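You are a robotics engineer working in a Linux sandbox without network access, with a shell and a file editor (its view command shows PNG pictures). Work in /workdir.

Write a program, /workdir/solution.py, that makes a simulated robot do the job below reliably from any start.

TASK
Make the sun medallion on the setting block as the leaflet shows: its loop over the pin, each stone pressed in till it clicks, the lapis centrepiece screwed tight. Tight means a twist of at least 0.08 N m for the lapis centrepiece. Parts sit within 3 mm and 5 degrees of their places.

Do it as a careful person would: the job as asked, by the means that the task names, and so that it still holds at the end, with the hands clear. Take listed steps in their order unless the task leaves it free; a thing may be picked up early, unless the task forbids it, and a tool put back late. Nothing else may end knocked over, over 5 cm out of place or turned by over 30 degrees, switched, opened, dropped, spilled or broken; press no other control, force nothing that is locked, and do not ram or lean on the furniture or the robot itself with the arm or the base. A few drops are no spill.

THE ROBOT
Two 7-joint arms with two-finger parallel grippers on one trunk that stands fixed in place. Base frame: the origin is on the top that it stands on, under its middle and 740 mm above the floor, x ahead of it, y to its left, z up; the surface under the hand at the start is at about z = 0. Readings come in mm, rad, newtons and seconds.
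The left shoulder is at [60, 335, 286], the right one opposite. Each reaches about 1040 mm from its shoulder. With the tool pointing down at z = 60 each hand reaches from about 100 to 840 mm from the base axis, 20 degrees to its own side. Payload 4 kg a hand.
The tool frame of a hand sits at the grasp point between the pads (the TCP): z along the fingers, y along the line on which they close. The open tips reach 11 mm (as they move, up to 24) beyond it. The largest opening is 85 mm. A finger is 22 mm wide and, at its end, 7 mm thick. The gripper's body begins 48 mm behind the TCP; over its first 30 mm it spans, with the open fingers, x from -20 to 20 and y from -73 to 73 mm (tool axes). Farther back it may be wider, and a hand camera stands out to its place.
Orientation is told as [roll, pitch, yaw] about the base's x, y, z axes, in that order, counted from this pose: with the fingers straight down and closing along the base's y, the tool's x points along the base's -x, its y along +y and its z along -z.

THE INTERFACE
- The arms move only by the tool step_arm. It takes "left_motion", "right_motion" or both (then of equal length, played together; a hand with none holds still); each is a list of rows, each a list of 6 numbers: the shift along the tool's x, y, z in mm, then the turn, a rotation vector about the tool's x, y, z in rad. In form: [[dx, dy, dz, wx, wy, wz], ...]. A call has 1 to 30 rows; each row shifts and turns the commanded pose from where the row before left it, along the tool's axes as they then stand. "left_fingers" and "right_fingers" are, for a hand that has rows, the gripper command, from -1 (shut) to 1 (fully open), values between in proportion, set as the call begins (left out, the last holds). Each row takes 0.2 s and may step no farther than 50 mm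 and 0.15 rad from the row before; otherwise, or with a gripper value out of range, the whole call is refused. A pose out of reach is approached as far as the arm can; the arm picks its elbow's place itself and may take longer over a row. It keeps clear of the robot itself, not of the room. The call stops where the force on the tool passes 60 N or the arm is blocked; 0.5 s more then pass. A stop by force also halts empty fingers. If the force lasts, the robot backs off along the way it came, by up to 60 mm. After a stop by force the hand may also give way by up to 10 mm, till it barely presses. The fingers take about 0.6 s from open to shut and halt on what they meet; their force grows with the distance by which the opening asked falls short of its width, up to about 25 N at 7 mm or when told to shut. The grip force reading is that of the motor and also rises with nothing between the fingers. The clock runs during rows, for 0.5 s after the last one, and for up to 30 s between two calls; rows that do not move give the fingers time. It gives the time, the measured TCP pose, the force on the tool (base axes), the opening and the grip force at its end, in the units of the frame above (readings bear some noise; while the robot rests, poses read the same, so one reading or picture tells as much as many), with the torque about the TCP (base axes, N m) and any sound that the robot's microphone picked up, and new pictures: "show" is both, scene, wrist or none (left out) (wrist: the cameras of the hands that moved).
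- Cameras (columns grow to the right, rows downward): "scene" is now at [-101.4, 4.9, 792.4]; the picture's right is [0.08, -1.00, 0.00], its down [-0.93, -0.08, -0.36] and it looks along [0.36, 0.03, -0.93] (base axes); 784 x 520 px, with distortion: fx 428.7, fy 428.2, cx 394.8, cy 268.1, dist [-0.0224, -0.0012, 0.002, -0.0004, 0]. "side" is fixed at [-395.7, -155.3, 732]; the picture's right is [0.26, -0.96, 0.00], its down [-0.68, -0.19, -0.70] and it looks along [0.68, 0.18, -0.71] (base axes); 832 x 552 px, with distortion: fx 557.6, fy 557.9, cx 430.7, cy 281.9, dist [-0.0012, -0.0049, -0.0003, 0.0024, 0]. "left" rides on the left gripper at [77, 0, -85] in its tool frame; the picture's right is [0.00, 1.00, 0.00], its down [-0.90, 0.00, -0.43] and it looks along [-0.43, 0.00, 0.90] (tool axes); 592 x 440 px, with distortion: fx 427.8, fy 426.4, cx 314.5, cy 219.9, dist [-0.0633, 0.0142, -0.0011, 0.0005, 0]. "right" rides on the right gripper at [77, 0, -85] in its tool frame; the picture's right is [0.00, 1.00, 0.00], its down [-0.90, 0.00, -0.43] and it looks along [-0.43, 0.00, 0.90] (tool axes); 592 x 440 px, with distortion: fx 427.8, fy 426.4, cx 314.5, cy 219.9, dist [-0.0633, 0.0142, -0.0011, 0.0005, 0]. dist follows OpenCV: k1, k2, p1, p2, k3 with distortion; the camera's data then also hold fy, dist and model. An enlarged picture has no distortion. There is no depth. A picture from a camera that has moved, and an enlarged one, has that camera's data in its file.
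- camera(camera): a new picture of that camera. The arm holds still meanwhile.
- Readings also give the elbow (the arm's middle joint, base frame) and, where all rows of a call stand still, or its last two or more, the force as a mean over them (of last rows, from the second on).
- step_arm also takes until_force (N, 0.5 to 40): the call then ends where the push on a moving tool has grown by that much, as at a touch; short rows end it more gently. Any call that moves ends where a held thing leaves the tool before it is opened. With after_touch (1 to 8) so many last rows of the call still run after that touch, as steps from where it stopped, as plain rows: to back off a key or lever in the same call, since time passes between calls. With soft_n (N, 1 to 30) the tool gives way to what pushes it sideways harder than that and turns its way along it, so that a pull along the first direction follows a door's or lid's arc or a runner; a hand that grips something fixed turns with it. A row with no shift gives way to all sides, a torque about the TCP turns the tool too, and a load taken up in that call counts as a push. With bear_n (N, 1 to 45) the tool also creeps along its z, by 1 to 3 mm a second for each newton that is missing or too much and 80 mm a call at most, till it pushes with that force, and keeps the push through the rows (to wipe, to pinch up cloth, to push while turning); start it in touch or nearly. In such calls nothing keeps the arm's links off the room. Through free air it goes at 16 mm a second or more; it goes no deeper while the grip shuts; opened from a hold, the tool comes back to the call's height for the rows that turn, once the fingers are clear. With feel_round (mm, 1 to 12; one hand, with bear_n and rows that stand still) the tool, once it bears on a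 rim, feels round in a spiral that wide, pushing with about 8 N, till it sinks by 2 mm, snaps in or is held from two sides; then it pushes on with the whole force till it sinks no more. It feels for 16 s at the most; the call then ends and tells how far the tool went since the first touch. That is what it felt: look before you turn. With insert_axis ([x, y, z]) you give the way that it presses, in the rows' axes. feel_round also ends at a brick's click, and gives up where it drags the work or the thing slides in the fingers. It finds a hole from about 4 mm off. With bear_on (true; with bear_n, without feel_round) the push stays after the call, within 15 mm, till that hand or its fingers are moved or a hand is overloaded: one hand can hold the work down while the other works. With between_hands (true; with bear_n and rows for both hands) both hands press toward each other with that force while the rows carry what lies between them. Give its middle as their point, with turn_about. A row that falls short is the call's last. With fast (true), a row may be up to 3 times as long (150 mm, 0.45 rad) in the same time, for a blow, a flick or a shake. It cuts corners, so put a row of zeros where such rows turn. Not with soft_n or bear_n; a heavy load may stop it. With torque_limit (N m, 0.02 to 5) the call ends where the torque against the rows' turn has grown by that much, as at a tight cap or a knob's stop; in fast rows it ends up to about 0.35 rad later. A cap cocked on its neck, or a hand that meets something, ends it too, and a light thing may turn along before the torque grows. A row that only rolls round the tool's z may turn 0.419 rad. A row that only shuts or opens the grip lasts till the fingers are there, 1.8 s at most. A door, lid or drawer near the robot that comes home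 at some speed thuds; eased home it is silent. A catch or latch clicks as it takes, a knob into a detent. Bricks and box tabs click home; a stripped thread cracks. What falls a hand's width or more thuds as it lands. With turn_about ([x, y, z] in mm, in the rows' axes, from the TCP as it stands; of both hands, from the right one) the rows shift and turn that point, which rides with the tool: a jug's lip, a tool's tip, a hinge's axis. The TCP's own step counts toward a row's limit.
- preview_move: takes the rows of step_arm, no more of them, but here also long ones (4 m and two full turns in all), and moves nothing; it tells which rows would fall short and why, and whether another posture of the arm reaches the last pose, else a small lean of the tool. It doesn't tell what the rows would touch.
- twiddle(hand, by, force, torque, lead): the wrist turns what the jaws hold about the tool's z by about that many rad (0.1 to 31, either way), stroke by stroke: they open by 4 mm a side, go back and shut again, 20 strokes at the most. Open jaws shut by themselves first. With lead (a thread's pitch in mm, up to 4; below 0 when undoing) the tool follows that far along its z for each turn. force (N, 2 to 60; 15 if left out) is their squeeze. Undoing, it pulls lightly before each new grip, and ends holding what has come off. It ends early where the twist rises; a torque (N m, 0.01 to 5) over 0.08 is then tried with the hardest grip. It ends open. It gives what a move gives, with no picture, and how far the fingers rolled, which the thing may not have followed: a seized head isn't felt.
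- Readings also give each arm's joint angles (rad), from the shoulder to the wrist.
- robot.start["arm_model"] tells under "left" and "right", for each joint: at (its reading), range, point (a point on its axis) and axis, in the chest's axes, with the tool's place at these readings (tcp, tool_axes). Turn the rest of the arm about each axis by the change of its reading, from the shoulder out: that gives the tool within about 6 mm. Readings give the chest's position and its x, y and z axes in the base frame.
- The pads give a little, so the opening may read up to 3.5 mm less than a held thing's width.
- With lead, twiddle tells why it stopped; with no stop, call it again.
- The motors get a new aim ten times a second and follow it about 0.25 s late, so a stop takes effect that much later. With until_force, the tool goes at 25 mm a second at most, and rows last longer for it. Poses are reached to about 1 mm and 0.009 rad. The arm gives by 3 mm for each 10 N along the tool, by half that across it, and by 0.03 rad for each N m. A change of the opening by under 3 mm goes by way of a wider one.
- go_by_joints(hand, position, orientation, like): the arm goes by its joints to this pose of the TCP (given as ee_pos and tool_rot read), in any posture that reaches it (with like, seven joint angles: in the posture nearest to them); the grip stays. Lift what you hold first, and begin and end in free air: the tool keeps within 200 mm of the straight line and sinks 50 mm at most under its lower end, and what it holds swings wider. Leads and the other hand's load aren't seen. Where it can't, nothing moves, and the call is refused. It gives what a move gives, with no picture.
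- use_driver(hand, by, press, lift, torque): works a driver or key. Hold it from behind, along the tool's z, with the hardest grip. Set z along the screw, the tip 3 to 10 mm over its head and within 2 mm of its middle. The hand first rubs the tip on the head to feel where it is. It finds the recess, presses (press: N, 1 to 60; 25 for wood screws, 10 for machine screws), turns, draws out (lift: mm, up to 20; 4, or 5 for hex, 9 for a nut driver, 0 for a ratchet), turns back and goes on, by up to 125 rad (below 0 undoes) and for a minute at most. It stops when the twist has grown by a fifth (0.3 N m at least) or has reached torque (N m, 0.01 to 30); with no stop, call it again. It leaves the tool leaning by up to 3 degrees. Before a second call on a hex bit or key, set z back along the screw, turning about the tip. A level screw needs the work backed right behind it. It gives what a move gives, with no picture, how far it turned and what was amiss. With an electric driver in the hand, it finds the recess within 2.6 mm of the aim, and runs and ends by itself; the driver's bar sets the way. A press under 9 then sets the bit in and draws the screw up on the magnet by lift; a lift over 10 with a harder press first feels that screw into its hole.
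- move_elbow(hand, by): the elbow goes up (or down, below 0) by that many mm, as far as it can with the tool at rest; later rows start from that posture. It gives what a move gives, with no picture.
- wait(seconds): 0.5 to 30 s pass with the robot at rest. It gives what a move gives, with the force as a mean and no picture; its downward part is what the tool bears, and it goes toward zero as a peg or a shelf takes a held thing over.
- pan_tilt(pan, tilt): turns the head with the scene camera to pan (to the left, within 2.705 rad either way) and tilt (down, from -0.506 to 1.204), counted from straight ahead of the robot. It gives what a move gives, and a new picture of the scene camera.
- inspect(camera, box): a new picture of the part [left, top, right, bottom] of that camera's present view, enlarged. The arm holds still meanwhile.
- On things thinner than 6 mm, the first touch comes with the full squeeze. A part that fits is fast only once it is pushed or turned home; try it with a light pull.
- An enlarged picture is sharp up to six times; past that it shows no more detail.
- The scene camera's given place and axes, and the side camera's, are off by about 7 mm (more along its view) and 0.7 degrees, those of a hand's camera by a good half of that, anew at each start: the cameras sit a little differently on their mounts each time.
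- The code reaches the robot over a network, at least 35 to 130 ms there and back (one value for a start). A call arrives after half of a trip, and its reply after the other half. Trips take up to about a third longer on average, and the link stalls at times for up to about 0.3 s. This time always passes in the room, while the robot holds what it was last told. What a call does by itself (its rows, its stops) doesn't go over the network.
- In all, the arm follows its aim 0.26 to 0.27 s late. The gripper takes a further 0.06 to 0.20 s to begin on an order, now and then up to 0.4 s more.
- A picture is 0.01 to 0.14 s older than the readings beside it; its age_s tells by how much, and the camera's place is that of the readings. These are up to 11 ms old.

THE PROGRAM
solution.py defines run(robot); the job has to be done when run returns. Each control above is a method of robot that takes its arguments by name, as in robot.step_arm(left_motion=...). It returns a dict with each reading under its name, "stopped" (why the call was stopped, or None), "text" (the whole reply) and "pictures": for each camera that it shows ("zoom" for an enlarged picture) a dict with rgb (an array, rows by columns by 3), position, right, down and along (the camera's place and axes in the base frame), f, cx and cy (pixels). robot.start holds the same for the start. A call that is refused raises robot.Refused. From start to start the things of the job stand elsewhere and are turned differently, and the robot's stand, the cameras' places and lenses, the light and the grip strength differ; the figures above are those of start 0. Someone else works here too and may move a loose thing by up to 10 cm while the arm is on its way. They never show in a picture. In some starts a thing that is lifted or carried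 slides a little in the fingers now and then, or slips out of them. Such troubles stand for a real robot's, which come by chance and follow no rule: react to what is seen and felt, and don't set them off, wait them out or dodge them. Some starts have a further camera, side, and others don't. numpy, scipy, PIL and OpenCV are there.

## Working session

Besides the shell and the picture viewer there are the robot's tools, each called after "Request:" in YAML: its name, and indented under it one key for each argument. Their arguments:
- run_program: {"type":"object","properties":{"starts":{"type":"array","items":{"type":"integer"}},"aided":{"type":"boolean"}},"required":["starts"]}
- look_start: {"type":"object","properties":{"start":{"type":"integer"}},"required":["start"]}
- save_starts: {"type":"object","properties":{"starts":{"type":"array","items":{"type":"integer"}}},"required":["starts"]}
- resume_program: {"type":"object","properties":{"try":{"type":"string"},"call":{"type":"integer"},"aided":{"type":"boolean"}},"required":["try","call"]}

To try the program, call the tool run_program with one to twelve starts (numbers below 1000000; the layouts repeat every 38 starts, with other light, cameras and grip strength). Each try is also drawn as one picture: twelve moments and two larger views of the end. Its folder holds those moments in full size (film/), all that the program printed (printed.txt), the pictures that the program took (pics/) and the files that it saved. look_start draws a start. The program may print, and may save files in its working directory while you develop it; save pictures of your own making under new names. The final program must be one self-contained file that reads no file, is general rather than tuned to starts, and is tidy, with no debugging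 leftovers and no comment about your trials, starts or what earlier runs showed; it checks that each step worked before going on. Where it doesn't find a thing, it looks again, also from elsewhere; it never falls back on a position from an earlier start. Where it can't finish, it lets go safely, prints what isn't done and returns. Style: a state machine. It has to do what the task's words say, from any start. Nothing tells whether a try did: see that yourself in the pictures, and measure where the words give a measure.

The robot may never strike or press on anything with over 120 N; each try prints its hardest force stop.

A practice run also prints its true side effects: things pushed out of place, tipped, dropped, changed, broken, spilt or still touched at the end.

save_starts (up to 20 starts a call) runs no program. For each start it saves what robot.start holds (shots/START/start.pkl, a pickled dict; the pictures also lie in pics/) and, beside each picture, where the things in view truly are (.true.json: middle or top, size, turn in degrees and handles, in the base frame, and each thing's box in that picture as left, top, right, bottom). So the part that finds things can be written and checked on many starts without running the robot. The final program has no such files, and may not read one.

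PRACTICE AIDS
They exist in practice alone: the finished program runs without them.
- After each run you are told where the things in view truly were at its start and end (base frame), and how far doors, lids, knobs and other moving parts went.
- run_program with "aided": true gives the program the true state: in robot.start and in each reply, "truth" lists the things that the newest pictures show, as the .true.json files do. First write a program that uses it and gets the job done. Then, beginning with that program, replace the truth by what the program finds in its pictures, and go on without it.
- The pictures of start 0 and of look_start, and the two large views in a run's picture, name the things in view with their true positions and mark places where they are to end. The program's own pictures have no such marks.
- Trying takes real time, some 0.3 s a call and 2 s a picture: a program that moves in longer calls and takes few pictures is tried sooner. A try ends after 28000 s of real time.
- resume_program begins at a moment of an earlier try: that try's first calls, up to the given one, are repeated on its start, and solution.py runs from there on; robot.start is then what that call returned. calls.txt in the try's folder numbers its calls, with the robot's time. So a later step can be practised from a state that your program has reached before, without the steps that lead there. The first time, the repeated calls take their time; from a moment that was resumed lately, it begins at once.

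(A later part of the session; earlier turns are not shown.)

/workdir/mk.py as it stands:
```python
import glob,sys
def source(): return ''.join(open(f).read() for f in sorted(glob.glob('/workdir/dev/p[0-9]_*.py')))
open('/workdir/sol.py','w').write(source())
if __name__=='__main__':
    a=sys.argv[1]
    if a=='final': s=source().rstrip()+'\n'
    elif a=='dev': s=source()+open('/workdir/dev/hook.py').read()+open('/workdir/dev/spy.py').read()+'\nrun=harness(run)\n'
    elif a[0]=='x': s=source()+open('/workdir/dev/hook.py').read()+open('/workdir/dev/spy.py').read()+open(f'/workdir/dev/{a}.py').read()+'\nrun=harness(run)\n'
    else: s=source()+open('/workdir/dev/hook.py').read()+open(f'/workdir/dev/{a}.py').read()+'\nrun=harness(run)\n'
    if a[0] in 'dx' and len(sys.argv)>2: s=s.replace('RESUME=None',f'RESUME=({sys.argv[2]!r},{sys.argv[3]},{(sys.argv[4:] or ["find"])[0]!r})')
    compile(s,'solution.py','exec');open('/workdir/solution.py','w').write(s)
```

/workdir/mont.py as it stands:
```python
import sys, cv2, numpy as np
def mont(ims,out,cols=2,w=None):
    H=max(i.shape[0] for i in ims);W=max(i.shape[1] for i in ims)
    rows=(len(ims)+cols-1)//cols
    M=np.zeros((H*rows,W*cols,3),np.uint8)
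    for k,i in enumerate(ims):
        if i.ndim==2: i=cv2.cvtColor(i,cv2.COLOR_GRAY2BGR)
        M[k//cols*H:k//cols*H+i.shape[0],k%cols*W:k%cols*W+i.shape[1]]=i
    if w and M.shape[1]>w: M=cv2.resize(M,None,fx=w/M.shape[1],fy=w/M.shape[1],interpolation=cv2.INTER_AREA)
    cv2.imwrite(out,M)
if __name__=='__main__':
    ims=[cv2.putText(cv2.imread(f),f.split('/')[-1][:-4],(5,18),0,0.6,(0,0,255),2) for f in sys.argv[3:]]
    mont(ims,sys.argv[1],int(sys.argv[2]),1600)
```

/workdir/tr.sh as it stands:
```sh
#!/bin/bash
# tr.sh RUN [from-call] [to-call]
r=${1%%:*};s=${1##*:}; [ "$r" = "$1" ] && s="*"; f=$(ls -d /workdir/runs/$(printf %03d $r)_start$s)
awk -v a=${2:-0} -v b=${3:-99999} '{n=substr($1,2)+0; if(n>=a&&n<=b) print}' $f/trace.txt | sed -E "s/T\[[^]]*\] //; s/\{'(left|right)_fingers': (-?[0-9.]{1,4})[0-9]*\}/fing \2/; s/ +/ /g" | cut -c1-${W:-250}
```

Request:
run_program:
  starts: [69,71,74,75,38,39,40,41,42,43,44,45]

```text
start 69: the program ran to its end; ended at 462 s after 196 calls; force stops 0; side effects: none; picture: runs/029_start69/film.png
truly, at the start (base frame, mm): brass sun plate middle [417.0, 207.0, 10.0], turned 75.0 degrees; carnelian stone middle [253.0, 214.0, 7.0], turned -175.0 degrees; carnelian stone middle [455.0, -80.0, 7.0], turned -124.0 degrees; howlite stone middle [343.0, 69.0, 7.0], turned -161.0 degrees; howlite stone middle [222.0, 55.0, 7.0], turned 112.0 degrees; turquoise stone middle [261.0, 102.0, 7.0], turned -150.0 degrees; turquoise stone middle [184.0, 51.0, 7.0], turned 25.0 degrees; amethyst stone middle [342.0, -117.0, 7.0], turned 7.0 degrees; amethyst stone middle [199.0, -207.0, 7.0], turned -28.0 degrees; lapis centrepiece middle [443.0, -22.0, 10.0], turned 134.0 degrees; leaflet middle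 [638.0, 77.0, 133.0], turned -91.0 degrees
truly, at the end (base frame, mm): brass sun plate middle [436.0, 66.0, 56.0], turned -90.0 degrees; carnelian stone middle [469.0, 80.0, 56.0], turned 155.0 degrees; carnelian stone middle [469.0, 52.0, 56.0], turned -154.0 degrees; howlite stone middle [449.0, 32.0, 56.0], turned -139.0 degrees; howlite stone middle [449.0, 100.0, 56.0], turned 97.0 degrees; turquoise stone middle [421.0, 32.0, 56.0], turned 151.0 degrees; turquoise stone middle [421.0, 99.0, 56.0], turned 25.0 degrees; amethyst stone middle [402.0, 80.0, 56.0], turned -69.0 degrees; amethyst stone middle [402.0, 52.0, 56.0], turned -35.0 degrees; lapis centrepiece middle [435.0, 66.0, 69.0], turned -107.0 degrees
[195] The medallion is finished.
[196] calls 196 pics 44 sim 461.9 real 399 cpu 16

start 71: the program ran to its end; ended at 482 s after 203 calls; force stops 0; side effects: none; picture: runs/029_start71/film.png
truly, at the start (base frame, mm): brass sun plate middle [378.0, 164.0, 10.0], turned -176.0 degrees; carnelian stone middle [389.0, -277.0, 7.0], turned 5.0 degrees; carnelian stone middle [420.0, -153.0, 7.0], turned -113.0 degrees; howlite stone middle [372.0, -129.0, 7.0], turned 64.0 degrees; howlite stone middle [371.0, -173.0, 7.0], turned -47.0 degrees; turquoise stone middle [355.0, -213.0, 7.0], turned -39.0 degrees; turquoise stone middle [258.0, 80.0, 7.0], turned 22.0 degrees; amethyst stone middle [481.0, -306.0, 7.0], turned -16.0 degrees; amethyst stone middle [310.0, -42.0, 7.0], turned -10.0 degrees; lapis centrepiece middle [204.0, 131.0, 10.0], turned -71.0 degrees; leaflet middle [635.0, -64.0, 133.0], turned -91.0 degrees
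truly, at the end (base frame, mm): brass sun plate middle [435.0, -34.0, 56.0], turned -90.0 degrees; carnelian stone middle [469.0, -48.0, 56.0], turned -25.0 degrees; carnelian stone middle [469.0, -20.0, 56.0], turned 7.0 degrees; howlite stone middle [449.0, -1.0, 56.0], turned 139.0 degrees; howlite stone middle [449.0, -68.0, 56.0], turned 6.0 degrees; turquoise stone middle [421.0, -68.0, 56.0], turned -100.0 degrees; turquoise stone middle [421.0, -1.0, 56.0], turned 6.0 degrees; amethyst stone middle [401.0, -48.0, 56.0], turned -30.0 degrees; amethyst stone middle [401.0, -20.0, 56.0], turned 79.0 degrees; lapis centrepiece middle [435.0, -34.0, 69.0], turned -100.0 degrees
[202] The medallion is finished.
[203] calls 203 pics 44 sim 482.1 real 405 cpu 16

start 74: the program ran to its end; ended at 462 s after 191 calls; force stops 0; side effects: none; picture: runs/029_start74/film.png
truly, at the start (base frame, mm): brass sun plate middle [421.0, 252.0, 10.0], turned 79.0 degrees; carnelian stone middle [435.0, -142.0, 7.0], turned -2.0 degrees; carnelian stone middle [198.0, -230.0, 7.0], turned 16.0 degrees; howlite stone middle [284.0, -80.0, 7.0], turned 4.0 degrees; howlite stone middle [303.0, -337.0, 7.0], turned 109.0 degrees; turquoise stone middle [386.0, -352.0, 7.0], turned -49.0 degrees; turquoise stone middle [484.0, -300.0, 7.0], turned 63.0 degrees; amethyst stone middle [467.0, -186.0, 7.0], turned 70.0 degrees; amethyst stone middle [325.0, -124.0, 7.0], turned 0.0 degrees; lapis centrepiece middle [393.0, 77.0, 10.0], turned -121.0 degrees; leaflet middle [617.0, -48.0, 133.0], turned -89.0 degrees
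truly, at the end (base frame, mm): brass sun plate middle [436.0, -34.0, 56.0], turned -90.0 degrees; carnelian stone middle [470.0, -20.0, 56.0], turned 12.0 degrees; carnelian stone middle [469.0, -48.0, 56.0], turned -14.0 degrees; howlite stone middle [450.0, 0.0, 56.0], turned 77.0 degrees; howlite stone middle [450.0, -68.0, 56.0], turned 169.0 degrees; turquoise stone middle [422.0, 0.0, 56.0], turned 115.0 degrees; turquoise stone middle [422.0, -68.0, 56.0], turned 77.0 degrees; amethyst stone middle [402.0, -48.0, 56.0], turned 122.0 degrees; amethyst stone middle [402.0, -20.0, 56.0], turned 91.0 degrees; lapis centrepiece middle [436.0, -34.0, 69.0], turned -135.0 degrees
[190] The medallion is finished.
[191] calls 191 pics 44 sim 462.0 real 395 cpu 17

start 75: the program ran to its end; ended at 487 s after 209 calls; force stops 0; side effects: none; picture: runs/029_start75/film.png
truly, at the start (base frame, mm): brass sun plate middle [345.0, 335.0, 10.0], turned 4.0 degrees; carnelian stone middle [208.0, 147.0, 7.0], turned 99.0 degrees; carnelian stone middle [363.0, -4.0, 7.0], turned 177.0 degrees; howlite stone middle [158.0, -125.0, 7.0], turned 11.0 degrees; howlite stone middle [199.0, -120.0, 7.0], turned -64.0 degrees; turquoise stone middle [428.0, -139.0, 7.0], turned 147.0 degrees; turquoise stone middle [259.0, 214.0, 7.0], turned 95.0 degrees; amethyst stone middle [302.0, -125.0, 7.0], turned 104.0 degrees; amethyst stone middle [312.0, -16.0, 7.0], turned -148.0 degrees; lapis centrepiece middle [223.0, 398.0, 10.0], turned 42.0 degrees; leaflet middle [545.0, 177.0, 133.0], turned -90.0 degrees
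truly, at the end (base frame, mm): brass sun plate middle [336.0, 165.0, 56.0], turned -90.0 degrees; carnelian stone middle [369.0, 180.0, 56.0], turned 69.0 degrees; carnelian stone middle [370.0, 152.0, 56.0], turned 147.0 degrees; howlite stone middle [350.0, 199.0, 56.0], turned -12.0 degrees; howlite stone middle [350.0, 132.0, 56.0], turned 33.0 degrees; turquoise stone middle [322.0, 132.0, 56.0], turned 147.0 degrees; turquoise stone middle [322.0, 199.0, 56.0], turned 155.0 degrees; amethyst stone middle [302.0, 179.0, 56.0], turned 29.0 degrees; amethyst stone middle [302.0, 151.0, 56.0], turned -110.0 degrees; lapis centrepiece middle [336.0, 165.0, 69.0], turned 44.0 degrees
[208] The medallion is finished.
[209] calls 209 pics 46 sim 487.2 real 422 cpu 18

start 38: the program ran to its end; ended at 608 s after 258 calls; force stops 0; side effects: none; picture: runs/029_start38/film.png
truly, at the start (base frame, mm): brass sun plate middle [306.0, 257.0, 10.0], turned -35.0 degrees; carnelian stone middle [164.0, 55.0, 7.0], turned 174.0 degrees; carnelian stone middle [139.0, -226.0, 7.0], turned 55.0 degrees; howlite stone middle [-111.0, -10.0, 7.0], turned -24.0 degrees; howlite stone middle [345.0, 89.0, 7.0], turned 174.0 degrees; turquoise stone middle [154.0, -279.0, 7.0], turned -159.0 degrees; turquoise stone middle [214.0, -47.0, 7.0], turned -6.0 degrees; amethyst stone middle [137.0, -68.0, 7.0], turned 160.0 degrees; amethyst stone middle [241.0, -76.0, 7.0], turned 67.0 degrees; lapis centrepiece middle [102.0, 171.0, 10.0], turned -88.0 degrees; leaflet middle [419.0, -133.0, 133.0], turned -134.0 degrees
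truly, at the end (base frame, mm): brass sun plate middle [284.0, 21.0, 56.0], turned -135.0 degrees; carnelian stone middle [317.0, 8.0, 56.0], turned -170.0 degrees; carnelian stone middle [298.0, -12.0, 56.0], turned 123.0 degrees; howlite stone middle [270.0, -13.0, 56.0], turned 142.0 degrees; howlite stone middle [317.0, 36.0, 56.0], turned -126.0 degrees; turquoise stone middle [250.0, 7.0, 56.0], turned 90.0 degrees; turquoise stone middle [297.0, 55.0, 56.0], turned 114.0 degrees; amethyst stone middle [269.0, 55.0, 56.0], turned -110.0 degrees; amethyst stone middle [250.0, 35.0, 56.0], turned 90.0 degrees; lapis centrepiece middle [283.0, 21.0, 69.0], turned 35.0 degrees
[257] The medallion is finished.
[258] calls 258 pics 64 sim 608.0 real 503 cpu 36

start 39: the program ran to its end; ended at 646 s after 295 calls; force stops 0; side effects: none; picture: runs/029_start39/film.png
truly, at the start (base frame, mm): brass sun plate middle [328.0, 368.0, 10.0], turned 48.0 degrees; carnelian stone middle [319.0, 9.0, 7.0], turned 148.0 degrees; carnelian stone middle [441.0, 190.0, 7.0], turned 88.0 degrees; howlite stone middle [336.0, -170.0, 7.0], turned -138.0 degrees; howlite stone middle [407.0, -326.0, 7.0], turned 162.0 degrees; turquoise stone middle [445.0, -140.0, 7.0], turned 77.0 degrees; turquoise stone middle [194.0, -76.0, 7.0], turned 116.0 degrees; amethyst stone middle [410.0, -241.0, 7.0], turned -180.0 degrees; amethyst stone middle [243.0, -140.0, 7.0], turned 175.0 degrees; lapis centrepiece middle [168.0, 134.0, 10.0], turned 157.0 degrees; leaflet middle [621.0, -29.0, 133.0], turned -86.0 degrees
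truly, at the end (base frame, mm): brass sun plate middle [435.0, 66.0, 56.0], turned -90.0 degrees; carnelian stone middle [469.0, 52.0, 56.0], turned -135.0 degrees; carnelian stone middle [469.0, 80.0, 56.0], turned 89.0 degrees; howlite stone middle [449.0, 99.0, 56.0], turned -44.0 degrees; howlite stone middle [449.0, 32.0, 56.0], turned -130.0 degrees; turquoise stone middle [421.0, 32.0, 56.0], turned 18.0 degrees; turquoise stone middle [421.0, 99.0, 56.0], turned -48.0 degrees; amethyst stone middle [401.0, 51.0, 56.0], turned -143.0 degrees; amethyst stone middle [401.0, 79.0, 56.0], turned 169.0 degrees; lapis centrepiece middle [435.0, 66.0, 69.0], turned -127.0 degrees
[40] Setback: the left hand didn't get there: stopped in row 3 (left hand): the held thing left the tool; the commanded pose is now the measured one
[95] Setback: the left arm was stopped: stopped (left hand): the held thing left the tool; the commanded pose is now the measured one
[174] Setback: the left arm was stopped: stopped (left hand): the held thing left the tool; the commanded pose is now the measured one
[294] The medallion is finished.
[295] calls 295 pics 67 sim 645.9 real 513 cpu 27

start 40: the program ran to its end; ended at 460 s after 195 calls; force stops 0; side effects: none; picture: runs/029_start40/film.png
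truly, at the start (base frame, mm): brass sun plate middle [335.0, 296.0, 10.0], turned 178.0 degrees; carnelian stone middle [270.0, 40.0, 7.0], turned 77.0 degrees; carnelian stone middle [354.0, -94.0, 7.0], turned 12.0 degrees; howlite stone middle [276.0, -235.0, 7.0], turned -28.0 degrees; howlite stone middle [354.0, 4.0, 7.0], turned 103.0 degrees; turquoise stone middle [463.0, -273.0, 7.0], turned 99.0 degrees; turquoise stone middle [428.0, -211.0, 7.0], turned 142.0 degrees; amethyst stone middle [284.0, -156.0, 7.0], turned 73.0 degrees; amethyst stone middle [201.0, 171.0, 7.0], turned -178.0 degrees; lapis centrepiece middle [397.0, -97.0, 10.0], turned 112.0 degrees; leaflet middle [632.0, 177.0, 133.0], turned -87.0 degrees
truly, at the end (base frame, mm): brass sun plate middle [435.0, 66.0, 56.0], turned -89.0 degrees; carnelian stone middle [469.0, 80.0, 56.0], turned -162.0 degrees; carnelian stone middle [469.0, 52.0, 56.0], turned -17.0 degrees; howlite stone middle [449.0, 32.0, 56.0], turned 33.0 degrees; howlite stone middle [449.0, 99.0, 56.0], turned -136.0 degrees; turquoise stone middle [421.0, 32.0, 56.0], turned 130.0 degrees; turquoise stone middle [421.0, 99.0, 56.0], turned 142.0 degrees; amethyst stone middle [401.0, 79.0, 56.0], turned -10.0 degrees; amethyst stone middle [401.0, 51.0, 56.0], turned -177.0 degrees; lapis centrepiece middle [435.0, 66.0, 69.0], turned 113.0 degrees
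[194] The medallion is finished.
[195] calls 195 pics 44 sim 460.1 real 376 cpu 16

start 41: the program ran to its end; ended at 459 s after 203 calls; force stops 0; side effects: none; picture: runs/029_start41/film.png
truly, at the start (base frame, mm): brass sun plate middle [447.0, 241.0, 10.0], turned 74.0 degrees; carnelian stone middle [32.0, -86.0, 7.0], turned 139.0 degrees; carnelian stone middle [266.0, -202.0, 7.0], turned -143.0 degrees; howlite stone middle [299.0, -127.0, 7.0], turned -73.0 degrees; howlite stone middle [150.0, -4.0, 7.0], turned -39.0 degrees; turquoise stone middle [173.0, -285.0, 7.0], turned -145.0 degrees; turquoise stone middle [257.0, 147.0, 7.0], turned 112.0 degrees; amethyst stone middle [182.0, -156.0, 7.0], turned 138.0 degrees; amethyst stone middle [46.0, -231.0, 7.0], turned 162.0 degrees; lapis centrepiece middle [385.0, 79.0, 10.0], turned 28.0 degrees; leaflet middle [538.0, -81.0, 133.0], turned -135.0 degrees
truly, at the end (base frame, mm): brass sun plate middle [319.0, -14.0, 56.0], turned -136.0 degrees; carnelian stone middle [332.0, -48.0, 56.0], turned 93.0 degrees; carnelian stone middle [352.0, -28.0, 56.0], turned 176.0 degrees; howlite stone middle [305.0, -48.0, 56.0], turned -28.0 degrees; howlite stone middle [353.0, 0.0, 56.0], turned 21.0 degrees; turquoise stone middle [285.0, -28.0, 56.0], turned -26.0 degrees; turquoise stone middle [333.0, 20.0, 56.0], turned 126.0 degrees; amethyst stone middle [305.0, 20.0, 56.0], turned 100.0 degrees; amethyst stone middle [285.0, 0.0, 56.0], turned -169.0 degrees; lapis centrepiece middle [319.0, -14.0, 69.0], turned -61.0 degrees
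[202] The medallion is finished.
[203] calls 203 pics 46 sim 459.3 real 390 cpu 18

start 42: the program ran to its end; ended at 580 s after 253 calls; force stops 0; side effects: none; picture: runs/029_start42/film.png
truly, at the start (base frame, mm): brass sun plate middle [266.0, 386.0, 10.0], turned -158.0 degrees; carnelian stone middle [214.0, -238.0, 7.0], turned -72.0 degrees; carnelian stone middle [92.0, 42.0, 7.0], turned 70.0 degrees; howlite stone middle [230.0, -22.0, 7.0], turned 111.0 degrees; howlite stone middle [350.0, -127.0, 7.0], turned 110.0 degrees; turquoise stone middle [195.0, -169.0, 7.0], turned 154.0 degrees; turquoise stone middle [243.0, -108.0, 7.0], turned -49.0 degrees; amethyst stone middle [262.0, -235.0, 7.0], turned -35.0 degrees; amethyst stone middle [175.0, -28.0, 7.0], turned -36.0 degrees; lapis centrepiece middle [221.0, 187.0, 10.0], turned -16.0 degrees; leaflet middle [490.0, 86.0, 133.0], turned -92.0 degrees
truly, at the end (base frame, mm): brass sun plate middle [285.0, 65.0, 56.0], turned -91.0 degrees; carnelian stone middle [318.0, 51.0, 56.0], turned 72.0 degrees; carnelian stone middle [318.0, 79.0, 56.0], turned 32.0 degrees; howlite stone middle [299.0, 99.0, 56.0], turned -160.0 degrees; howlite stone middle [298.0, 31.0, 56.0], turned 155.0 degrees; turquoise stone middle [270.0, 32.0, 56.0], turned 93.0 degrees; turquoise stone middle [271.0, 99.0, 56.0], turned -35.0 degrees; amethyst stone middle [251.0, 52.0, 56.0], turned 17.0 degrees; amethyst stone middle [251.0, 80.0, 56.0], turned 53.0 degrees; lapis centrepiece middle [285.0, 65.0, 69.0], turned 44.0 degrees
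[100] Setback: the carnelian left the fingers
[252] The medallion is finished.
[253] calls 253 pics 57 sim 580.3 real 467 cpu 23

start 43: the program ran to its end; ended at 465 s after 196 calls; force stops 0; side effects: none; picture: runs/029_start43/film.png
truly, at the start (base frame, mm): brass sun plate middle [231.0, 213.0, 10.0], turned 24.0 degrees; carnelian stone middle [249.0, 94.0, 7.0], turned 132.0 degrees; carnelian stone middle [255.0, -3.0, 7.0], turned 91.0 degrees; howlite stone middle [320.0, -70.0, 7.0], turned -138.0 degrees; howlite stone middle [486.0, -239.0, 7.0], turned -28.0 degrees; turquoise stone middle [263.0, -332.0, 7.0], turned 144.0 degrees; turquoise stone middle [298.0, -127.0, 7.0], turned -13.0 degrees; amethyst stone middle [225.0, -199.0, 7.0], turned 100.0 degrees; amethyst stone middle [376.0, -96.0, 7.0], turned -109.0 degrees; lapis centrepiece middle [238.0, -62.0, 10.0], turned 63.0 degrees; leaflet middle [586.0, 14.0, 133.0], turned -90.0 degrees
truly, at the end (base frame, mm): brass sun plate middle [385.0, 15.0, 56.0], turned -90.0 degrees; carnelian stone middle [418.0, 2.0, 56.0], turned 87.0 degrees; carnelian stone middle [418.0, 30.0, 56.0], turned 1.0 degrees; howlite stone middle [398.0, 49.0, 56.0], turned -63.0 degrees; howlite stone middle [399.0, -18.0, 56.0], turned 84.0 degrees; turquoise stone middle [371.0, -18.0, 56.0], turned 54.0 degrees; turquoise stone middle [370.0, 49.0, 56.0], turned 18.0 degrees; amethyst stone middle [351.0, 1.0, 56.0], turned 153.0 degrees; amethyst stone middle [351.0, 29.0, 56.0], turned -161.0 degrees; lapis centrepiece middle [384.0, 15.0, 69.0], turned 169.0 degrees
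[195] The medallion is finished.
[196] calls 196 pics 44 sim 465.1 real 377 cpu 16

start 44: the program ran to its end; ended at 501 s after 214 calls; force stops 0; side effects: none; picture: runs/029_start44/film.png
truly, at the start (base frame, mm): brass sun plate middle [255.0, 420.0, 10.0], turned -157.0 degrees; carnelian stone middle [212.0, -2.0, 7.0], turned 139.0 degrees; carnelian stone middle [141.0, 205.0, 7.0], turned -130.0 degrees; howlite stone middle [310.0, -84.0, 7.0], turned -46.0 degrees; howlite stone middle [192.0, 162.0, 7.0], turned -65.0 degrees; turquoise stone middle [80.0, -119.0, 7.0], turned -124.0 degrees; turquoise stone middle [81.0, -231.0, 7.0], turned -9.0 degrees; amethyst stone middle [301.0, -36.0, 7.0], turned 77.0 degrees; amethyst stone middle [306.0, 250.0, 7.0], turned 2.0 degrees; lapis centrepiece middle [123.0, 151.0, 10.0], turned -11.0 degrees; leaflet middle [486.0, 115.0, 133.0], turned -90.0 degrees
truly, at the end (base frame, mm): brass sun plate middle [286.0, 115.0, 56.0], turned -90.0 degrees; carnelian stone middle [319.0, 102.0, 56.0], turned 94.0 degrees; carnelian stone middle [319.0, 130.0, 56.0], turned 156.0 degrees; howlite stone middle [299.0, 149.0, 56.0], turned 29.0 degrees; howlite stone middle [300.0, 82.0, 56.0], turned -11.0 degrees; turquoise stone middle [271.0, 149.0, 56.0], turned -138.0 degrees; turquoise stone middle [272.0, 82.0, 56.0], turned -30.0 degrees; amethyst stone middle [252.0, 101.0, 56.0], turned 160.0 degrees; amethyst stone middle [252.0, 129.0, 56.0], turned -64.0 degrees; lapis centrepiece middle [286.0, 115.0, 69.0], turned -25.0 degrees
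[213] The medallion is finished.
[214] calls 214 pics 47 sim 501.0 real 407 cpu 18

start 45: the program ran to its end; ended at 467 s after 198 calls; force stops 0; side effects: none; picture: runs/029_start45/film.png
truly, at the start (base frame, mm): brass sun plate middle [412.0, 210.0, 10.0], turned 168.0 degrees; carnelian stone middle [419.0, -333.0, 7.0], turned 45.0 degrees; carnelian stone middle [439.0, -192.0, 7.0], turned 28.0 degrees; howlite stone middle [319.0, 55.0, 7.0], turned -123.0 degrees; howlite stone middle [312.0, -43.0, 7.0], turned -81.0 degrees; turquoise stone middle [393.0, -137.0, 7.0], turned 164.0 degrees; turquoise stone middle [252.0, -107.0, 7.0], turned 78.0 degrees; amethyst stone middle [387.0, -219.0, 7.0], turned -162.0 degrees; amethyst stone middle [351.0, -80.0, 7.0], turned -178.0 degrees; lapis centrepiece middle [189.0, 76.0, 10.0], turned -153.0 degrees; leaflet middle [645.0, -45.0, 133.0], turned -91.0 degrees
truly, at the end (base frame, mm): brass sun plate middle [436.0, -34.0, 56.0], turned -90.0 degrees; carnelian stone middle [469.0, -48.0, 56.0], turned -15.0 degrees; carnelian stone middle [469.0, -20.0, 56.0], turned 118.0 degrees; howlite stone middle [449.0, -68.0, 56.0], turned 117.0 degrees; howlite stone middle [450.0, 0.0, 56.0], turned -5.0 degrees; turquoise stone middle [422.0, -68.0, 56.0], turned 104.0 degrees; turquoise stone middle [422.0, 0.0, 56.0], turned 78.0 degrees; amethyst stone middle [402.0, -48.0, 56.0], turned -109.0 degrees; amethyst stone middle [402.0, -20.0, 56.0], turned -149.0 degrees; lapis centrepiece middle [436.0, -34.0, 69.0], turned -17.0 degrees
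[197] The medallion is finished.
[198] calls 198 pics 44 sim 467.2 real 379 cpu 17
```

```bash
cd /workdir && W=200 ./tr.sh 28:31 84 135 | grep -v step_ | head -120
```

```text
[86] go_by r t174.1 p[421.1, 96.2, 110.3] r[-0.002, 0.002, -1.18] F[0.3, 0.5, 0.7] g16.3/32.9 q7 1.107 
[88] pic 23 drop
[88] DROP carnelian off [-13.93 31.46] -> (array([455., -80., 7.]), array([ 19.73, -144.98, -39. ]), 0, -124.0)
[88] !! Setback: dropped
[88] == recover ('carnelian', 22.5)
[90] == search_block ('carnelian', 22.5)
[92] go_by r t192.9 p[401.3, 29.6, 184.6] r[0.0, -0.002, 1.953] F[0.0, 0.7, 0.7] g85.1/0.0 q7 -1.983 
[94] pic 24 look_from
[95] go_by r t198.5 p[428.4, 88.5, 130.0] r[-0.005, -0.004, -2.93] F[0.5, -0.2, 0.1] g85.1/0.0 q7 -0.646 
[97] pic 25 look_from
[98] go_by r t204.1 p[389.1, 87.5, 194.9] r[0.003, 0.002, -1.532] F[0.2, 0.7, -0.3] g85.1/0.1 q7 0.695 
[100] pic 26 look_from
[101] go_by r t210.0 p[438.4, 89.6, 135.1] r[-0.002, 0.002, -0.129] F[0.5, -0.4, -0.2] g85.1/0.0 q7 2.175 
[103] pic 27 look_from
[103] > find_stray None
[103] > find_gems ((carnelian [258.57 46.93 0. ]) (lapis [443.45 -20.62 0. ]) (turquoise [261.84 102.39 0. ]) (howlite [218.84 56.32 0. ]) (howlite [340.46 70.98 0. ]))
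[103] > find_gems ((carnelian [258.71 46.23 0. ]) (lapis [442.84 -31.6 0. ]) (turquoise [260.88 101.42 0. ]))
[103] > find_gems ((carnelian [456.09 -80.25 0. ]) (carnelian [259.94 45.45 0. ]) (amethyst [ 343.45 -117.29 0. ]) (turquoise [261.5 101.18 0. ]) (howlite [220.32 53.02 0. ]) (howlite [342.02 67.75 0.
[103] > find_gems ((carnelian [456.07 -78.8 0. ]))
[103] == approach ('carnelian', 22.5)
[103] > choose_grip right [259.94 45.45 29.38] [ 0. 0. -15.] gap 27.0
[105] go_by r t216.4 p[259.1, 45.4, 109.9] r[0.0, -0.004, -0.256] F[-0.6, 0.0, -0.2] g26.6/0.1 q7 1.785 
[106] pic 28 look_round
[106] > find_gems ((carnelian [261.09 44.87 0. ]) (turquoise [184.77 51.1 0. ]) (turquoise [261.1 101.78 0. ]) (howlite [222.77 54.51 0. ]))
[106] > choose_grip right [261.09 44.87 29.38] [ 0. 0. -15.] gap 27.0
[106] == grasp ('carnelian', 22.5)
[108] pic 29 examine
[108] > pose_gem ([259.49 46.76 8. ] [ 0.81 -0.59 0. ] 0.787 carnelian)
[109] == approach ('carnelian', 22.5)
[109] > choose_grip right [265.6 42.32 26.85] [ 0. -8.59 144. ] gap 27.0
[110] go_by r t230.6 p[274.9, 35.4, 105.7] r[-0.002, -0.15, 2.514] F[-0.3, 0.3, 0.4] g26.6/0.0 q7 -1.445 
[111] pic 30 look_round
[111] > find_gems ((carnelian [258.75 46.99 0. ]) (turquoise [264.45 100.91 0. ]) (howlite [219.94 57.65 0. ]) (howlite [342.1 71.19 0. ]))
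[111] > choose_grip right [264.86 42.55 26.85] [ 0. -8.59 144. ] gap 27.0
[111] == grasp ('carnelian', 22.5)
[113] pic 31 examine
[113] > pose_gem ([258.46 47.28 7.5 ] [0. 0. 1.] 0.887 carnelian)
[114] == approach ('carnelian', 22.5)
[114] > choose_grip right [258.46 47.28 29.38] [ 0. 0. 165.] gap 27.0
[115] go_by r t236.2 p[258.4, 47.1, 109.2] r[-0.002, 0.004, 2.88] F[-0.4, -0.9, 0.2] g26.6/0.1 q7 -1.347 
[116] pic 32 look_round
[116] > find_gems ((carnelian [258.96 47.17 0. ]) (turquoise [184.4 53. 0. ]) (turquoise [260.74 102.38 0. ]) (howlite [219.62 56.01 0. ]) (howlite [342.11 70.77 0. ]))
[116] > choose_grip right [258.96 47.17 29.38] [ 0. 0. 165.] gap 27.0
[116] == grasp ('carnelian', 22.5)
[118] pic 33 examine
[118] > pose_gem ([257.87 47.68 8. ] [ 0.77 -0.64 0. ] 0.869 carnelian)
[119] == approach ('carnelian', 22.5)
[119] > choose_grip right [263.66 42.82 26.85] [ 0. -8.59 139.99] gap 27.0
[120] go_by r t241.7 p[272.2, 35.0, 105.8] r[-0.003, -0.15, 2.442] F[0.9, -0.2, 0.6] g26.6/0.0 q7 -1.534 
[121] pic 34 look_round
[121] > find_gems ((carnelian [258.95 47.29 0. ]) (turquoise [265.37 100.06 0. ]) (howlite [220.96 58.42 0. ]) (howlite [342.5 71.65 0. ]))
[121] > choose_grip right [264.73 42.43 26.85] [ 0. -8.59 139.99] gap 27.0
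[121] == grasp ('carnelian', 22.5)
[123] pic 35 examine
[123] > pose_gem ([258.95 47. 7.5 ] [0. 0. 1.] 0.881 carnelian)
[124] == approach ('carnelian', 22.5)
[124] > choose_grip right [258.95 47. 29.38] [ 0. 0. 165.] gap 27.0
[125] go_by r t247.0 p[258.9, 47.0, 109.4] r[0.0, 0.002, 2.88] F[-0.2, 0.3, -0.2] g26.6/0.1 q7 -1.344 
[126] pic 36 look_round
[126] > find_gems ((carnelian [259.12 46.97 0. ]) (turquoise [184.46 52.89 0. ]) (turquoise [260.88 102.35 0. ]) (howlite [219.79 55.74 0. ]) (howlite [342.12 70.74 0. ]))
[126] > choose_grip right [259.12 46.97 29.38] [ 0. 0. 165.] gap 27.0
[126] == grasp ('carnelian', 22.5)
[128] pic 37 examine
[128] > pose_gem ([257.81 47.48 8. ] [ 0.77 -0.64 0. ] 0.9 carnelian)
[129] == approach ('carnelian', 22.5)
[129] > choose_grip right [263.59 42.63 26.85] [ 0. -8.59 139.99] gap 27.0
[130] go_by r t252.5 p[272.7, 34.9, 105.8] r[0.002, -0.147, 2.444] F[-0.4, -0.4, -0.5] g26.8/0.1 q7 -1.532 
[131] pic 38 look_round
[131] > find_gems ((carnelian [258.84 47.2 0. ]) (turquoise [265.57 99.95 0. ]) (howlite [220.72 58.27 0. ]) (howlite [342.44 71.43 0. ]))
[131] > choose_grip right [264.63 42.35 26.85] [ 0. -8.59 139.99] gap 27.0
[131] == grasp ('carnelian', 22.5)
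[133] pic 39 examine
[133] > pose_gem ([258.84 47.2 7.5 ] [0. 0. 1.] 0.886 carnelian)
[134] == approach ('carnelian', 22.5)
[134] > choose_grip right [258.84 47.2 29.38] [ 0. 0. 165.] gap 27.0
[135] go_by r t257.8 p[259.2, 47.6, 109.4] r[-0.002, 0.004, 2.88] F[0.7, -0.6, -1.0] g26.9/0.1 q7 -1.347 
```

```bash
cd /workdir && cat dev/p3_fit.py; cat lg.py; cat t20.py
```

```text
# ---------------------------------------------------------------------------- measuring things closely

def match_edges(view, contrast, points, tangents, outward, reach, floor):
    """Looks across a body's outline, up to reach mm, for where the contrast image falls off.

    Gives which points found an edge and, for those, the edge's pixel and its outward normal.
    """
    pixels = view.project(points)
    along = view.project(points + 0.2 * tangents) - pixels
    normals = along[:, ::-1] * [1, -1] / (np.linalg.norm(along, axis=1, keepdims=True) + 1e-9)
    normals *= np.sign(((view.project(points + 0.2 * outward) - pixels) * normals).sum(1))[:, None]
    width = max(3.0, reach * view.focal[0] / np.linalg.norm(points.mean(0) - view.origin))
    offsets = np.arange(-width - 2, width + 2.01, 0.5)
    fall = -np.gradient(sample(contrast, pixels[:, None] + normals[:, None] * offsets[:, None]), axis=1) * 2
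    peak = fall[:, 4:-4].argmax(1) + 4
    height = fall[np.arange(len(fall)), peak]
    weights = np.clip(fall - 0.5 * height[:, None], 0, None) * (np.abs(offsets - offsets[peak, None]) < 2.6)
    edges = pixels + normals * ((weights * offsets).sum(1) / (weights.sum(1) + 1e-9))[:, None]
    found = (height > floor) & view.sees(pixels, 4) & view.sees(edges, 4)
    return found, edges[found], normals[found]


def edge_gaps(view, points, match):
    """How far, in pixels, the outline's points lie outside the edges that they were matched with."""
    found, edges, normals = match
    return ((view.project(points[found]) - edges) * normals).sum(1)


def edges_along(curves):
    """The pixels of these curves, and their normals."""
    along = np.concatenate([np.gradient(curve, axis=0) for curve in curves])
    return np.concatenate(curves), along[:, ::-1] * [1, -1] / np.linalg.norm(along, axis=1)[:, None]


class EdgeFinder:
    """Rates how well curves follow the edges in one view, which is blurred by so many mm near a point."""

    def __init__(self, view, near, blur):
        self.view = view
        sigma = max(1.0, blur * view.focal[0] / np.linalg.norm(near - view.origin))
        self.smooth = cv2.GaussianBlur(view.rgb.astype(np.float32), (0, 0), sigma)
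        self.seen = cv2.erode(view.clear, np.ones((5, 5), np.uint8)) > 0
        logs = np.log(self.smooth + 25) * sigma
        self.slopes = [np.float32(np.gradient(logs, axis=axis) * self.seen[..., None]) for axis in (1, 0)]

    @staticmethod
    def read(image, pixels):
        pixels = np.float32(pixels)
        return cv2.remap(image, pixels[..., 0], pixels[..., 1], cv2.INTER_LINEAR)

    def edge_fit(self, pixels, normals):
        """For rows of pixels: up to 1 where an edge has that normal, down to -1 where one crosses it."""
        right, down = [self.read(slope, pixels) for slope in self.slopes]
        x, y = np.float32(normals.T[..., None])
        across, along = [np.sqrt((part * part).sum(-1)) for part in (right * x + down * y, down * x - right * y)]
        return (across - along) / (across + along + 0.03)


def settle(residuals, guess):
    return least_squares(residuals, guess, loss="soft_l1", f_scale=0.5, x_scale="jac", max_nfev=25).x


def plate_outline():
    """Points on the plate's rim in its own axes, and their outward normals."""
    points, normals = [], []
    for ray in range(1, 16):
        tip, foot, end = SHORT_RAY if ray % 2 else LONG_RAY
        axes = turn(ray * np.pi / 8)
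        for s in (-1, 1):
            normal = np.array([foot - end, s * (tip - 47), 0])
            for part in np.linspace(0.3, 0.8, 4 if ray % 2 else 7):
                points.append(axes @ [47 + (tip - 47) * part, s * (foot + (end - foot) * part), 0])
                normals.append(axes @ normal / np.linalg.norm(normal))
    between = radial([(ray + 0.5) * np.pi / 8 + nudge for ray in range(16) for nudge in (-0.03, 0, 0.03)])
    outer = radial(np.linspace(-2.3, 2.3, 16))
    return (np.r_[points, PLATE_RADIUS * between, [LOOP_AT, 0, 0] + LOOP_OUTER * outer] + PLATE_EDGE * UP,
            np.r_[normals, between, outer])


PLATE_RIM, PLATE_NORMALS = plate_outline()


def brass_contrast(view):
    rgb = view.rgb.astype(np.float32)
    return cv2.GaussianBlur(rgb[..., 1] - rgb[..., 2] + 1.5 * np.clip(rgb.mean(2) - 205, 0, None), (0, 0), 0.8)


def fit_plate(view, place, axes, free, reaches=(3.0, 1.5, 0.8, 0.6)):
    """Fits the plate's pose, lying flat or, if free, in all six ways.

    Gives place, axes and the part of the outline in view that fits.
    """
    contrast = brass_contrast(view)
    moves = np.eye(6) if free else np.eye(6)[[0, 1, 5]]

    def pose(x):
        change = x[:-1] @ moves
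        return place + change[:3], rotation(change[3:]) @ axes

    for reach in reaches:
        rim, outward = place + PLATE_RIM @ axes.T, PLATE_NORMALS @ axes.T
        match = match_edges(view, contrast, rim, np.cross(axes[:, 2], outward), outward, reach, 2.5)
        if match[0].sum() < 40:
            return place, axes, 0.0

        def residuals(x):
            moved, turned = pose(x)
            return np.r_[edge_gaps(view, moved + PLATE_RIM @ turned.T, match) + x[-1], x[-1]]

        x = settle(residuals, np.zeros(len(moves) + 1))
        gaps = residuals(x)[:-1]
        place, axes = pose(x)
    pixel = np.linalg.norm(place - view.origin) / view.focal[0]
    return place, axes, (np.abs(gaps) * pixel < 0.35).sum() / max(view.sees(view.project(rim), 4).sum(), 60)


def find_loop(view, place, axes):
    """Tells the plate's loop from its long rays by their edges; gives the plate's axes and how clearly they differ."""
    finder, ring = EdgeFinder(view, place, 0.25), radial(np.linspace(-2.3, 2.3, 24))
    tip, foot, end = LONG_RAY
    loop = [[LOOP_AT, 0, 0] + radius * ring for radius in (LOOP_OUTER, LOOP_INNER)]
    ray = [np.linspace([54, side * (0.68 * foot + 0.32 * end), 0], [tip, side * end, 0], 24) for side in (-1, 1)]

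    def evidence(curves, turned):
        pixels, normals = edges_along([view.project(place + (curve + PLATE_EDGE * UP) @ turned.T) for curve in curves])
        return finder.edge_fit(pixels[None], normals).mean()

    turns = [axes @ turn(step * np.pi / 4) for step in range(8)]
    scores = [evidence(loop, turned) - evidence(ray, turned) for turned in turns]
    return turns[np.argmax(scores)], np.diff(np.sort(scores))[-1]


def measure_plate(view, place, bearing):
    """The pose of a plate that lies flat near there, or None if its outline or its loop isn't clear."""
    place, axes, _ = fit_plate(view, place, turn(bearing), False)
    axes, clearness = find_loop(view, place, axes)
    place, axes, fit = fit_plate(view, place, axes, False)
    return (place, axes) if fit > 0.5 and clearness > 0.2 else None


def pose_plate(views, near):
    """The pose of a plate that lies on something, at any slant, within 130 mm of a point; None if it isn't seen."""
    spots = grid((78, 78), 3.0, np.eye(3)[:2]) + PLATE_EDGE * UP
    shape = np.float32(plate_shape(spots[:, 0], spots[:, 1])) - 0.5
    brass = [np.float32(np.any(brass_mask(view.rgb, view.grey), 0) - 0.5) * (view.clear > 0) for view in views]

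    def votes(points, masks):
        """For each view, up to 0.5 where the points lie on brass and down to -0.5 where they don't."""
        return np.array([sample(mask, pixels) * view.sees(pixels) for view, mask in zip(views, masks)
                         for pixels in [view.project(points)]])

    places = at_height(near, 30.0) + grid((130, 130, 24), 12.0, np.eye(3))
    place = places[(votes(places[:, None] + spots[::13], brass).sum(0) @ (shape[::13] + 0.2)).argmax()]
    axes = np.eye(3)
    for blur in (6.0, 2.0):
        masks = [cv2.GaussianBlur(mask, (0, 0), blur * view.focal[0] / np.linalg.norm(place - view.origin))
                 for view, mask in zip(views, brass)]
        wanted = cv2.GaussianBlur(shape.reshape(53, 53), (0, 0), blur / 3).ravel()
        axes = max((axes @ turn(spin) for spin in np.arange(18) * np.pi / 72),
                   key=lambda axes: votes(place + spots @ axes.T, masks).sum(0) @ wanted)
        change = least_squares(lambda x: (votes(place + x[:3] + spots @ (rotation(x[3:] / 50) @ axes).T, masks) - wanted).ravel(),
                               np.zeros(6), loss="soft_l1", f_scale=0.2, max_nfev=15).x
        place, axes = place + change[:3], rotation(change[3:] / 50) @ axes
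    axes, clearness = max((find_loop(view, place, axes) for view in views), key=lambda found: found[1])
    place, axes, fit = max((fit_plate(view, place, axes, True) for view in views), key=lambda found: found[2])
    return (place, axes) if fit > 0.45 and clearness > 0.2 else None


def fit_mount(views, centre):
    """A hand camera's mounting error and the block's middle, from several views of the block's rim.

    Gives mount, middle and the smallest part of the rim that fits in any of the views.
    """
    contrasts = [cv2.GaussianBlur(view.rgb[..., 0].astype(np.float32) - view.rgb[..., 2], (0, 0), 1.0) for view in views]
    ring = radial(np.arange(144) * np.pi / 72)
    # On the side toward the camera the block's flank blurs the rim.
    arcs = [ring[ring @ (view.origin - centre) < BLOCK_RADIUS - 8] for view in views]
    spread = np.array([4, 4, 4, 0.007, 0.007, 0.007])

    def rims(x):
        for view in views:
            view.set_mount(x[:6])
        return [at_height(x[6:8], BLOCK_TOP) + BLOCK_RADIUS * arc for arc in arcs]

    def gaps(x):
        return [edge_gaps(view, rim, match) + x[8] for view, rim, match in zip(views, rims(x), matches)]

    x = np.r_[np.zeros(6), centre[:2], 0.0]
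    for reach in (12, 5, 2, 1, 1):
        matches = [match_edges(view, contrast, rim, np.cross(UP, arc), arc, reach, 1.0)
                   for view, contrast, rim, arc in zip(views, contrasts, rims(x), arcs)]
        x = settle(lambda x: np.concatenate(gaps(x) + [x[:6] / spread, 3 * x[8:]]), x)
    fits = [(np.abs(gap) < 1.5).sum() / len(arc) for gap, arc in zip(gaps(x), arcs)]
    return x[:6], at_height(x[6:8], BLOCK_TOP), min(fits)


def find_pins(views, centre):
    """The bearing of the block's loop pin, from the pins' bright tips, and how clearly it stands out."""
    step, half = 0.25, 70.0
    spots = []
    for view in views:
        colours, seen, _ = view.from_above(centre, half, PIN_TOP, step)
        light = np.log(colours[..., 2].astype(np.float32) + 20)
        lump = cv2.morphologyEx(light, cv2.MORPH_TOPHAT, np.uint8(ring_kernel(0, 3.0, step) > 0))
        spots.append(cv2.GaussianBlur(lump, (0, 0), 0.7 / step) * seen)
    spots = np.mean(np.sqrt(spots), 0) ** 2
    bearings = np.arange(1440) * np.pi / 720
    score = sum(np.sqrt(sample(spots, (radius * radial(bearings + offset)[:, :2] + half) / step)) for radius, offset in PINS)
    best = bearings[score.argmax()]
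    rival = score[np.abs(wrap(bearings - best)) > 0.15].max()
    weights = np.clip(score - 0.9 * score.max(), 0, None) * (np.abs(wrap(bearings - best)) < 0.05)
    return wrap(best + (weights * wrap(bearings - best)).sum() / weights.sum()), score.max() / rival


def gem_profile(kind):
    """A gem's profile as (radius, height over its middle)."""
    profile = LAPIS_PROFILE if kind == "lapis" else STONE_PROFILE
    return profile - [0, profile[-1, 1] / 2]


def rest_height(kind, axis):
    """How high a gem's middle is over what it lies on, when its axis points this way."""
    return (gem_profile(kind) @ [np.hypot(*axis[:2]), -axis[2]]).max()


class GemShape:
    """What a view shows of a gem in a given pose: its edges, and spots on its stone and on its metal base."""

    def __init__(self, view, kind, middle, axis):
        profile, eye = gem_profile(kind), unit(view.origin - middle)
        toward = unit(eye - axis * (eye @ axis))

        def ring(radius, height, angles):
            return height * axis + radius * radial(angles)[:, :2] @ [toward, np.cross(axis, toward)]

        circle = np.arange(36) * np.pi / 18
        hull = cv2.convexHull(np.float32(view.project(middle + np.concatenate([ring(*point, circle) for point in profile]))))
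        hull = np.r_[hull[:, 0], hull[:1, 0]]
        length = np.r_[0, np.cumsum(np.linalg.norm(np.diff(hull, axis=0), axis=1))]
        marks = np.linspace(0, length[-1], 64, endpoint=False)
        curves = [np.c_[np.interp(marks, length, hull[:, 0]), np.interp(marks, length, hull[:, 1])],
                  view.project(middle + ring(*profile[3], np.linspace(-1, 1, 20)))]
        if eye @ axis < -0.2:
            curves.append(view.project(middle + ring(*profile[0], np.linspace(-1.2, 1.2, 20))))
        self.edges, self.normals = edges_along(curves)

        self.spots, self.areas = [], []   # the areas of the metal count negative
        faces = np.r_[[[0, profile[0, 1]]], profile]
        for index, (low, high) in enumerate(zip(faces, faces[1:])):
            (radius, height), (wider, higher) = (low + high) / 2, high - low
            facing = ring(higher, -wider, circle[::2]) @ eye
            shown = facing > 0.2 * np.hypot(wider, higher)
            self.spots.append(view.project(middle + ring(radius, height, circle[::2])[shown]))
            self.areas.append(facing[shown] * radius * (1 if index > 3 else -1))
        self.spots, self.areas = np.concatenate(self.spots), np.concatenate(self.areas)
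        self.areas /= np.abs(self.areas).sum()


class GemFinder(EdgeFinder):
    """Rates poses of a gem by the edges and colours in one view."""

    def __init__(self, view, near, blur):
        super().__init__(view, near, blur)
        red, blue, _ = tint(self.smooth, view.grey)
        self.tints = {kind: np.float32(has_hue(red, blue, hue, 0.24) & self.seen) for kind, hue in HUES.items()}
        self.tinted = sum(self.tints.values())

    def rate(self, kind, middle, axis, shifts):
        """How well the picture fits the gem at each of these shifts from its middle."""
        shape = GemShape(self.view, kind, middle, axis)
        moves = (self.view.project(middle + shifts) - self.view.project(middle))[:, None]
        edges = self.edge_fit(shape.edges + moves, shape.normals)
        return (edges - 0.2).sum(1) / 84 + 0.2 + 0.4 * self.read(self.tinted, shape.spots + moves) @ shape.areas

    def shares(self, kind, middle, axis):
        """How much of the gem's outline is covered by its stone, and by each kind's colour there."""
        shape = GemShape(self.view, kind, middle, axis)
        areas = np.clip(shape.areas, 0, None)
        return np.array([areas.sum()] + [self.read(mask, shape.spots[None])[0] @ areas for mask in self.tints.values()])


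def fit_gem(view, kind, middle, spans, ways=np.eye(3)[:2], axis=UP):
    """Slides a gem along these directions, by up to the spans, to where it fits a view best; gives its middle and the fit."""
    for reach, step in ((spans, 0.4), ((0.45, 0.45), 0.08)):
        shifts = grid(reach, step, ways)
        scores = GemFinder(view, middle, step / 2 + 0.05).rate(kind, middle, axis, shifts)
        middle = middle + shifts[scores.argmax()]
    return middle, scores.max()


def tilted(tilt, bearings):
    return np.sin(tilt) * radial(bearings) + np.cos(tilt) * UP


# The ways in which a gem can lie on the table: upright, on its side, on the slope of its crown or upside down.
RESTING = np.r_[[UP], tilted(np.pi / 2, np.arange(30) * np.pi / 15), tilted(2.3, np.arange(20) * np.pi / 10), [-UP]]
LEANING = np.concatenate([tilted(tilt, np.arange(n) * 2 * np.pi / n) for tilt, n in ((0.35, 8), (0.7, 14), (1.15, 20), (1.95, 20), (2.75, 8))])


def pose_gem(views, kind, near, on_table):
    """Finds how a gem of this size lies near a point: on the table, or else at any height and tilt.

    Gives its middle, its axis, the fit and the kind that its colour tells. In doubt it is taken to stand upright.
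    """
    def best(axis, middle, spans, step):
        middle = at_height(middle, rest_height(kind, axis)) if on_table else middle
        shifts = grid(spans, step, np.eye(3)[:len(spans)])
        scores = np.mean([finder.rate(kind, middle, axis, shifts) for finder in finders], 0)
        return scores.max() + 0.06 * (axis[2] > 0.99), middle + shifts[scores.argmax()], axis

    finders = [GemFinder(view, near, 0.45) for view in views]
    axes, spans = (RESTING, (8, 8)) if on_table else (np.r_[RESTING, LEANING], (5, 5, 5))
    poses = sorted((best(axis, near, spans, 0.8 if on_table else 1.1) for axis in axes), key=lambda pose: -pose[0])
    finders = [GemFinder(view, near, 0.18) for view in views]
    nudges = (0.0, -0.07, 0.07)
    score, middle, axis = max((best(turn(nudge) @ axis, middle, (0.9,) * len(spans), 0.29) for _, middle, axis in poses[:6]
                               for nudge in nudges), key=lambda pose: pose[0])
    stone, *tints = np.sum([finder.shares(kind, middle, axis) for finder in finders], 0)
    return middle, axis, score, list(HUES)[np.argmax(tints)] if max(tints) > 0.25 * stone else "howlite"


def kind_at(view, point, radius):
    """The kind of gem whose colour the picture shows round a point, if any."""
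    spots = point + np.concatenate([r * radial(np.arange(12) * np.pi / 6) for r in np.linspace(0.2, 1, 5) * radius])
    pixels = view.project(spots)
    columns, rows = np.int32(pixels[view.sees(pixels)]).T
    if len(rows) < 20:
        return None
    red, blue, _ = tint(view.rgb[rows, columns], view.grey)
    shares = {kind: has_hue(red, blue, hue, 0.3).mean() for kind, hue in HUES.items()}
    shares["howlite"] = (np.hypot(red, blue) < 0.25).mean()
    kind = max(shares, key=shares.get)
    return kind if shares[kind] > 0.5 else None


import pickle,cv2,sys,glob,numpy as np
from mont import mont
def load(r):
    r,s=(str(r)+':*').split(':')[:2];f=glob.glob(f'/workdir/runs/{int(r):03d}_start{s}/log.pkl')[0];L=pickle.load(open(f,'rb'))
    for l in L:
        if l['picture']['rgb'].ndim<3: l['picture']['rgb']=cv2.imdecode(l['picture']['rgb'],1)
    return L
if __name__=='__main__':
    L=load(sys.argv[1]);idx=[int(a) for a in sys.argv[3:]] or range(len(L))
    mont([cv2.putText(L[i]['picture']['rgb'][:,:,::-1].copy(),f"{i} {L[i]['tag']} z{L[i]['place'][2]:.0f}",(5,18),0,0.6,(0,0,255),2) for i in idx],'v/a.png',int(sys.argv[2]),1700)
import mk,time,sys
from sol import *
from t19 import groups,mont
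np.set_printoptions(precision=2,suppress=True,linewidth=200)
def view(l):
    v=View(l['picture'],l['mount'])
    for h in finger_hulls(l['gap'],1.0): v.hide(l['place']+h@l['axes'].T)
    return v
def draw(v,kind,m,a,txt):
    im=v.rgb[:,:,::-1].copy();S=GemShape(v,kind,m,a)
    for p in S.edges: cv2.circle(im,tuple(np.int32(np.round(p))),2,(0,255,0),-1)
    c=np.int32(v.project(m));r=int(1.7*gem_profile(kind)[2,0]*v.focal[0]/np.linalg.norm(m-v.origin))
    im=cv2.resize(cv2.getRectSubPix(im,(2*r,2*r),tuple(map(float,c))),(200,200),interpolation=cv2.INTER_AREA)
    return cv2.putText(im,txt,(3,14),0,0.5,(0,0,255),1)
if __name__=='__main__':
  G=groups();ims=[];rng=np.random.default_rng(0)
  for i,g in enumerate(G):
    V=[view(l) for l in g['z']];near=g['P']+np.r_[rng.uniform(-4,4,2),0];o=f"{i} {g['kind'][:4]} t{g['t']['tilt']}";t0=time.time()
    for sel in ([0],[-1],[0,1][:len(V)]):
        m,a,sc,k=pose_gem([V[j] for j in sel],g['kind'],near,True)
        o+=f" | {(m-g['P'])[:2]} {np.degrees(np.arccos(a[2])):.0f}@{np.degrees(np.arctan2(a[1],a[0])):.0f} {sc:.2f} {k[:4]}"
        if sel==[0]: ims.append(draw(V[0],g['kind'],m,a,str(i)))
    print(o,f'{time.time()-t0:.1f}s')
  mont(ims,'v/a.png',7,1400)
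```

```bash
cd /workdir && python3 lg.py 28:31 3 29 31 33 35 37 39
```

```text
(no output)
```

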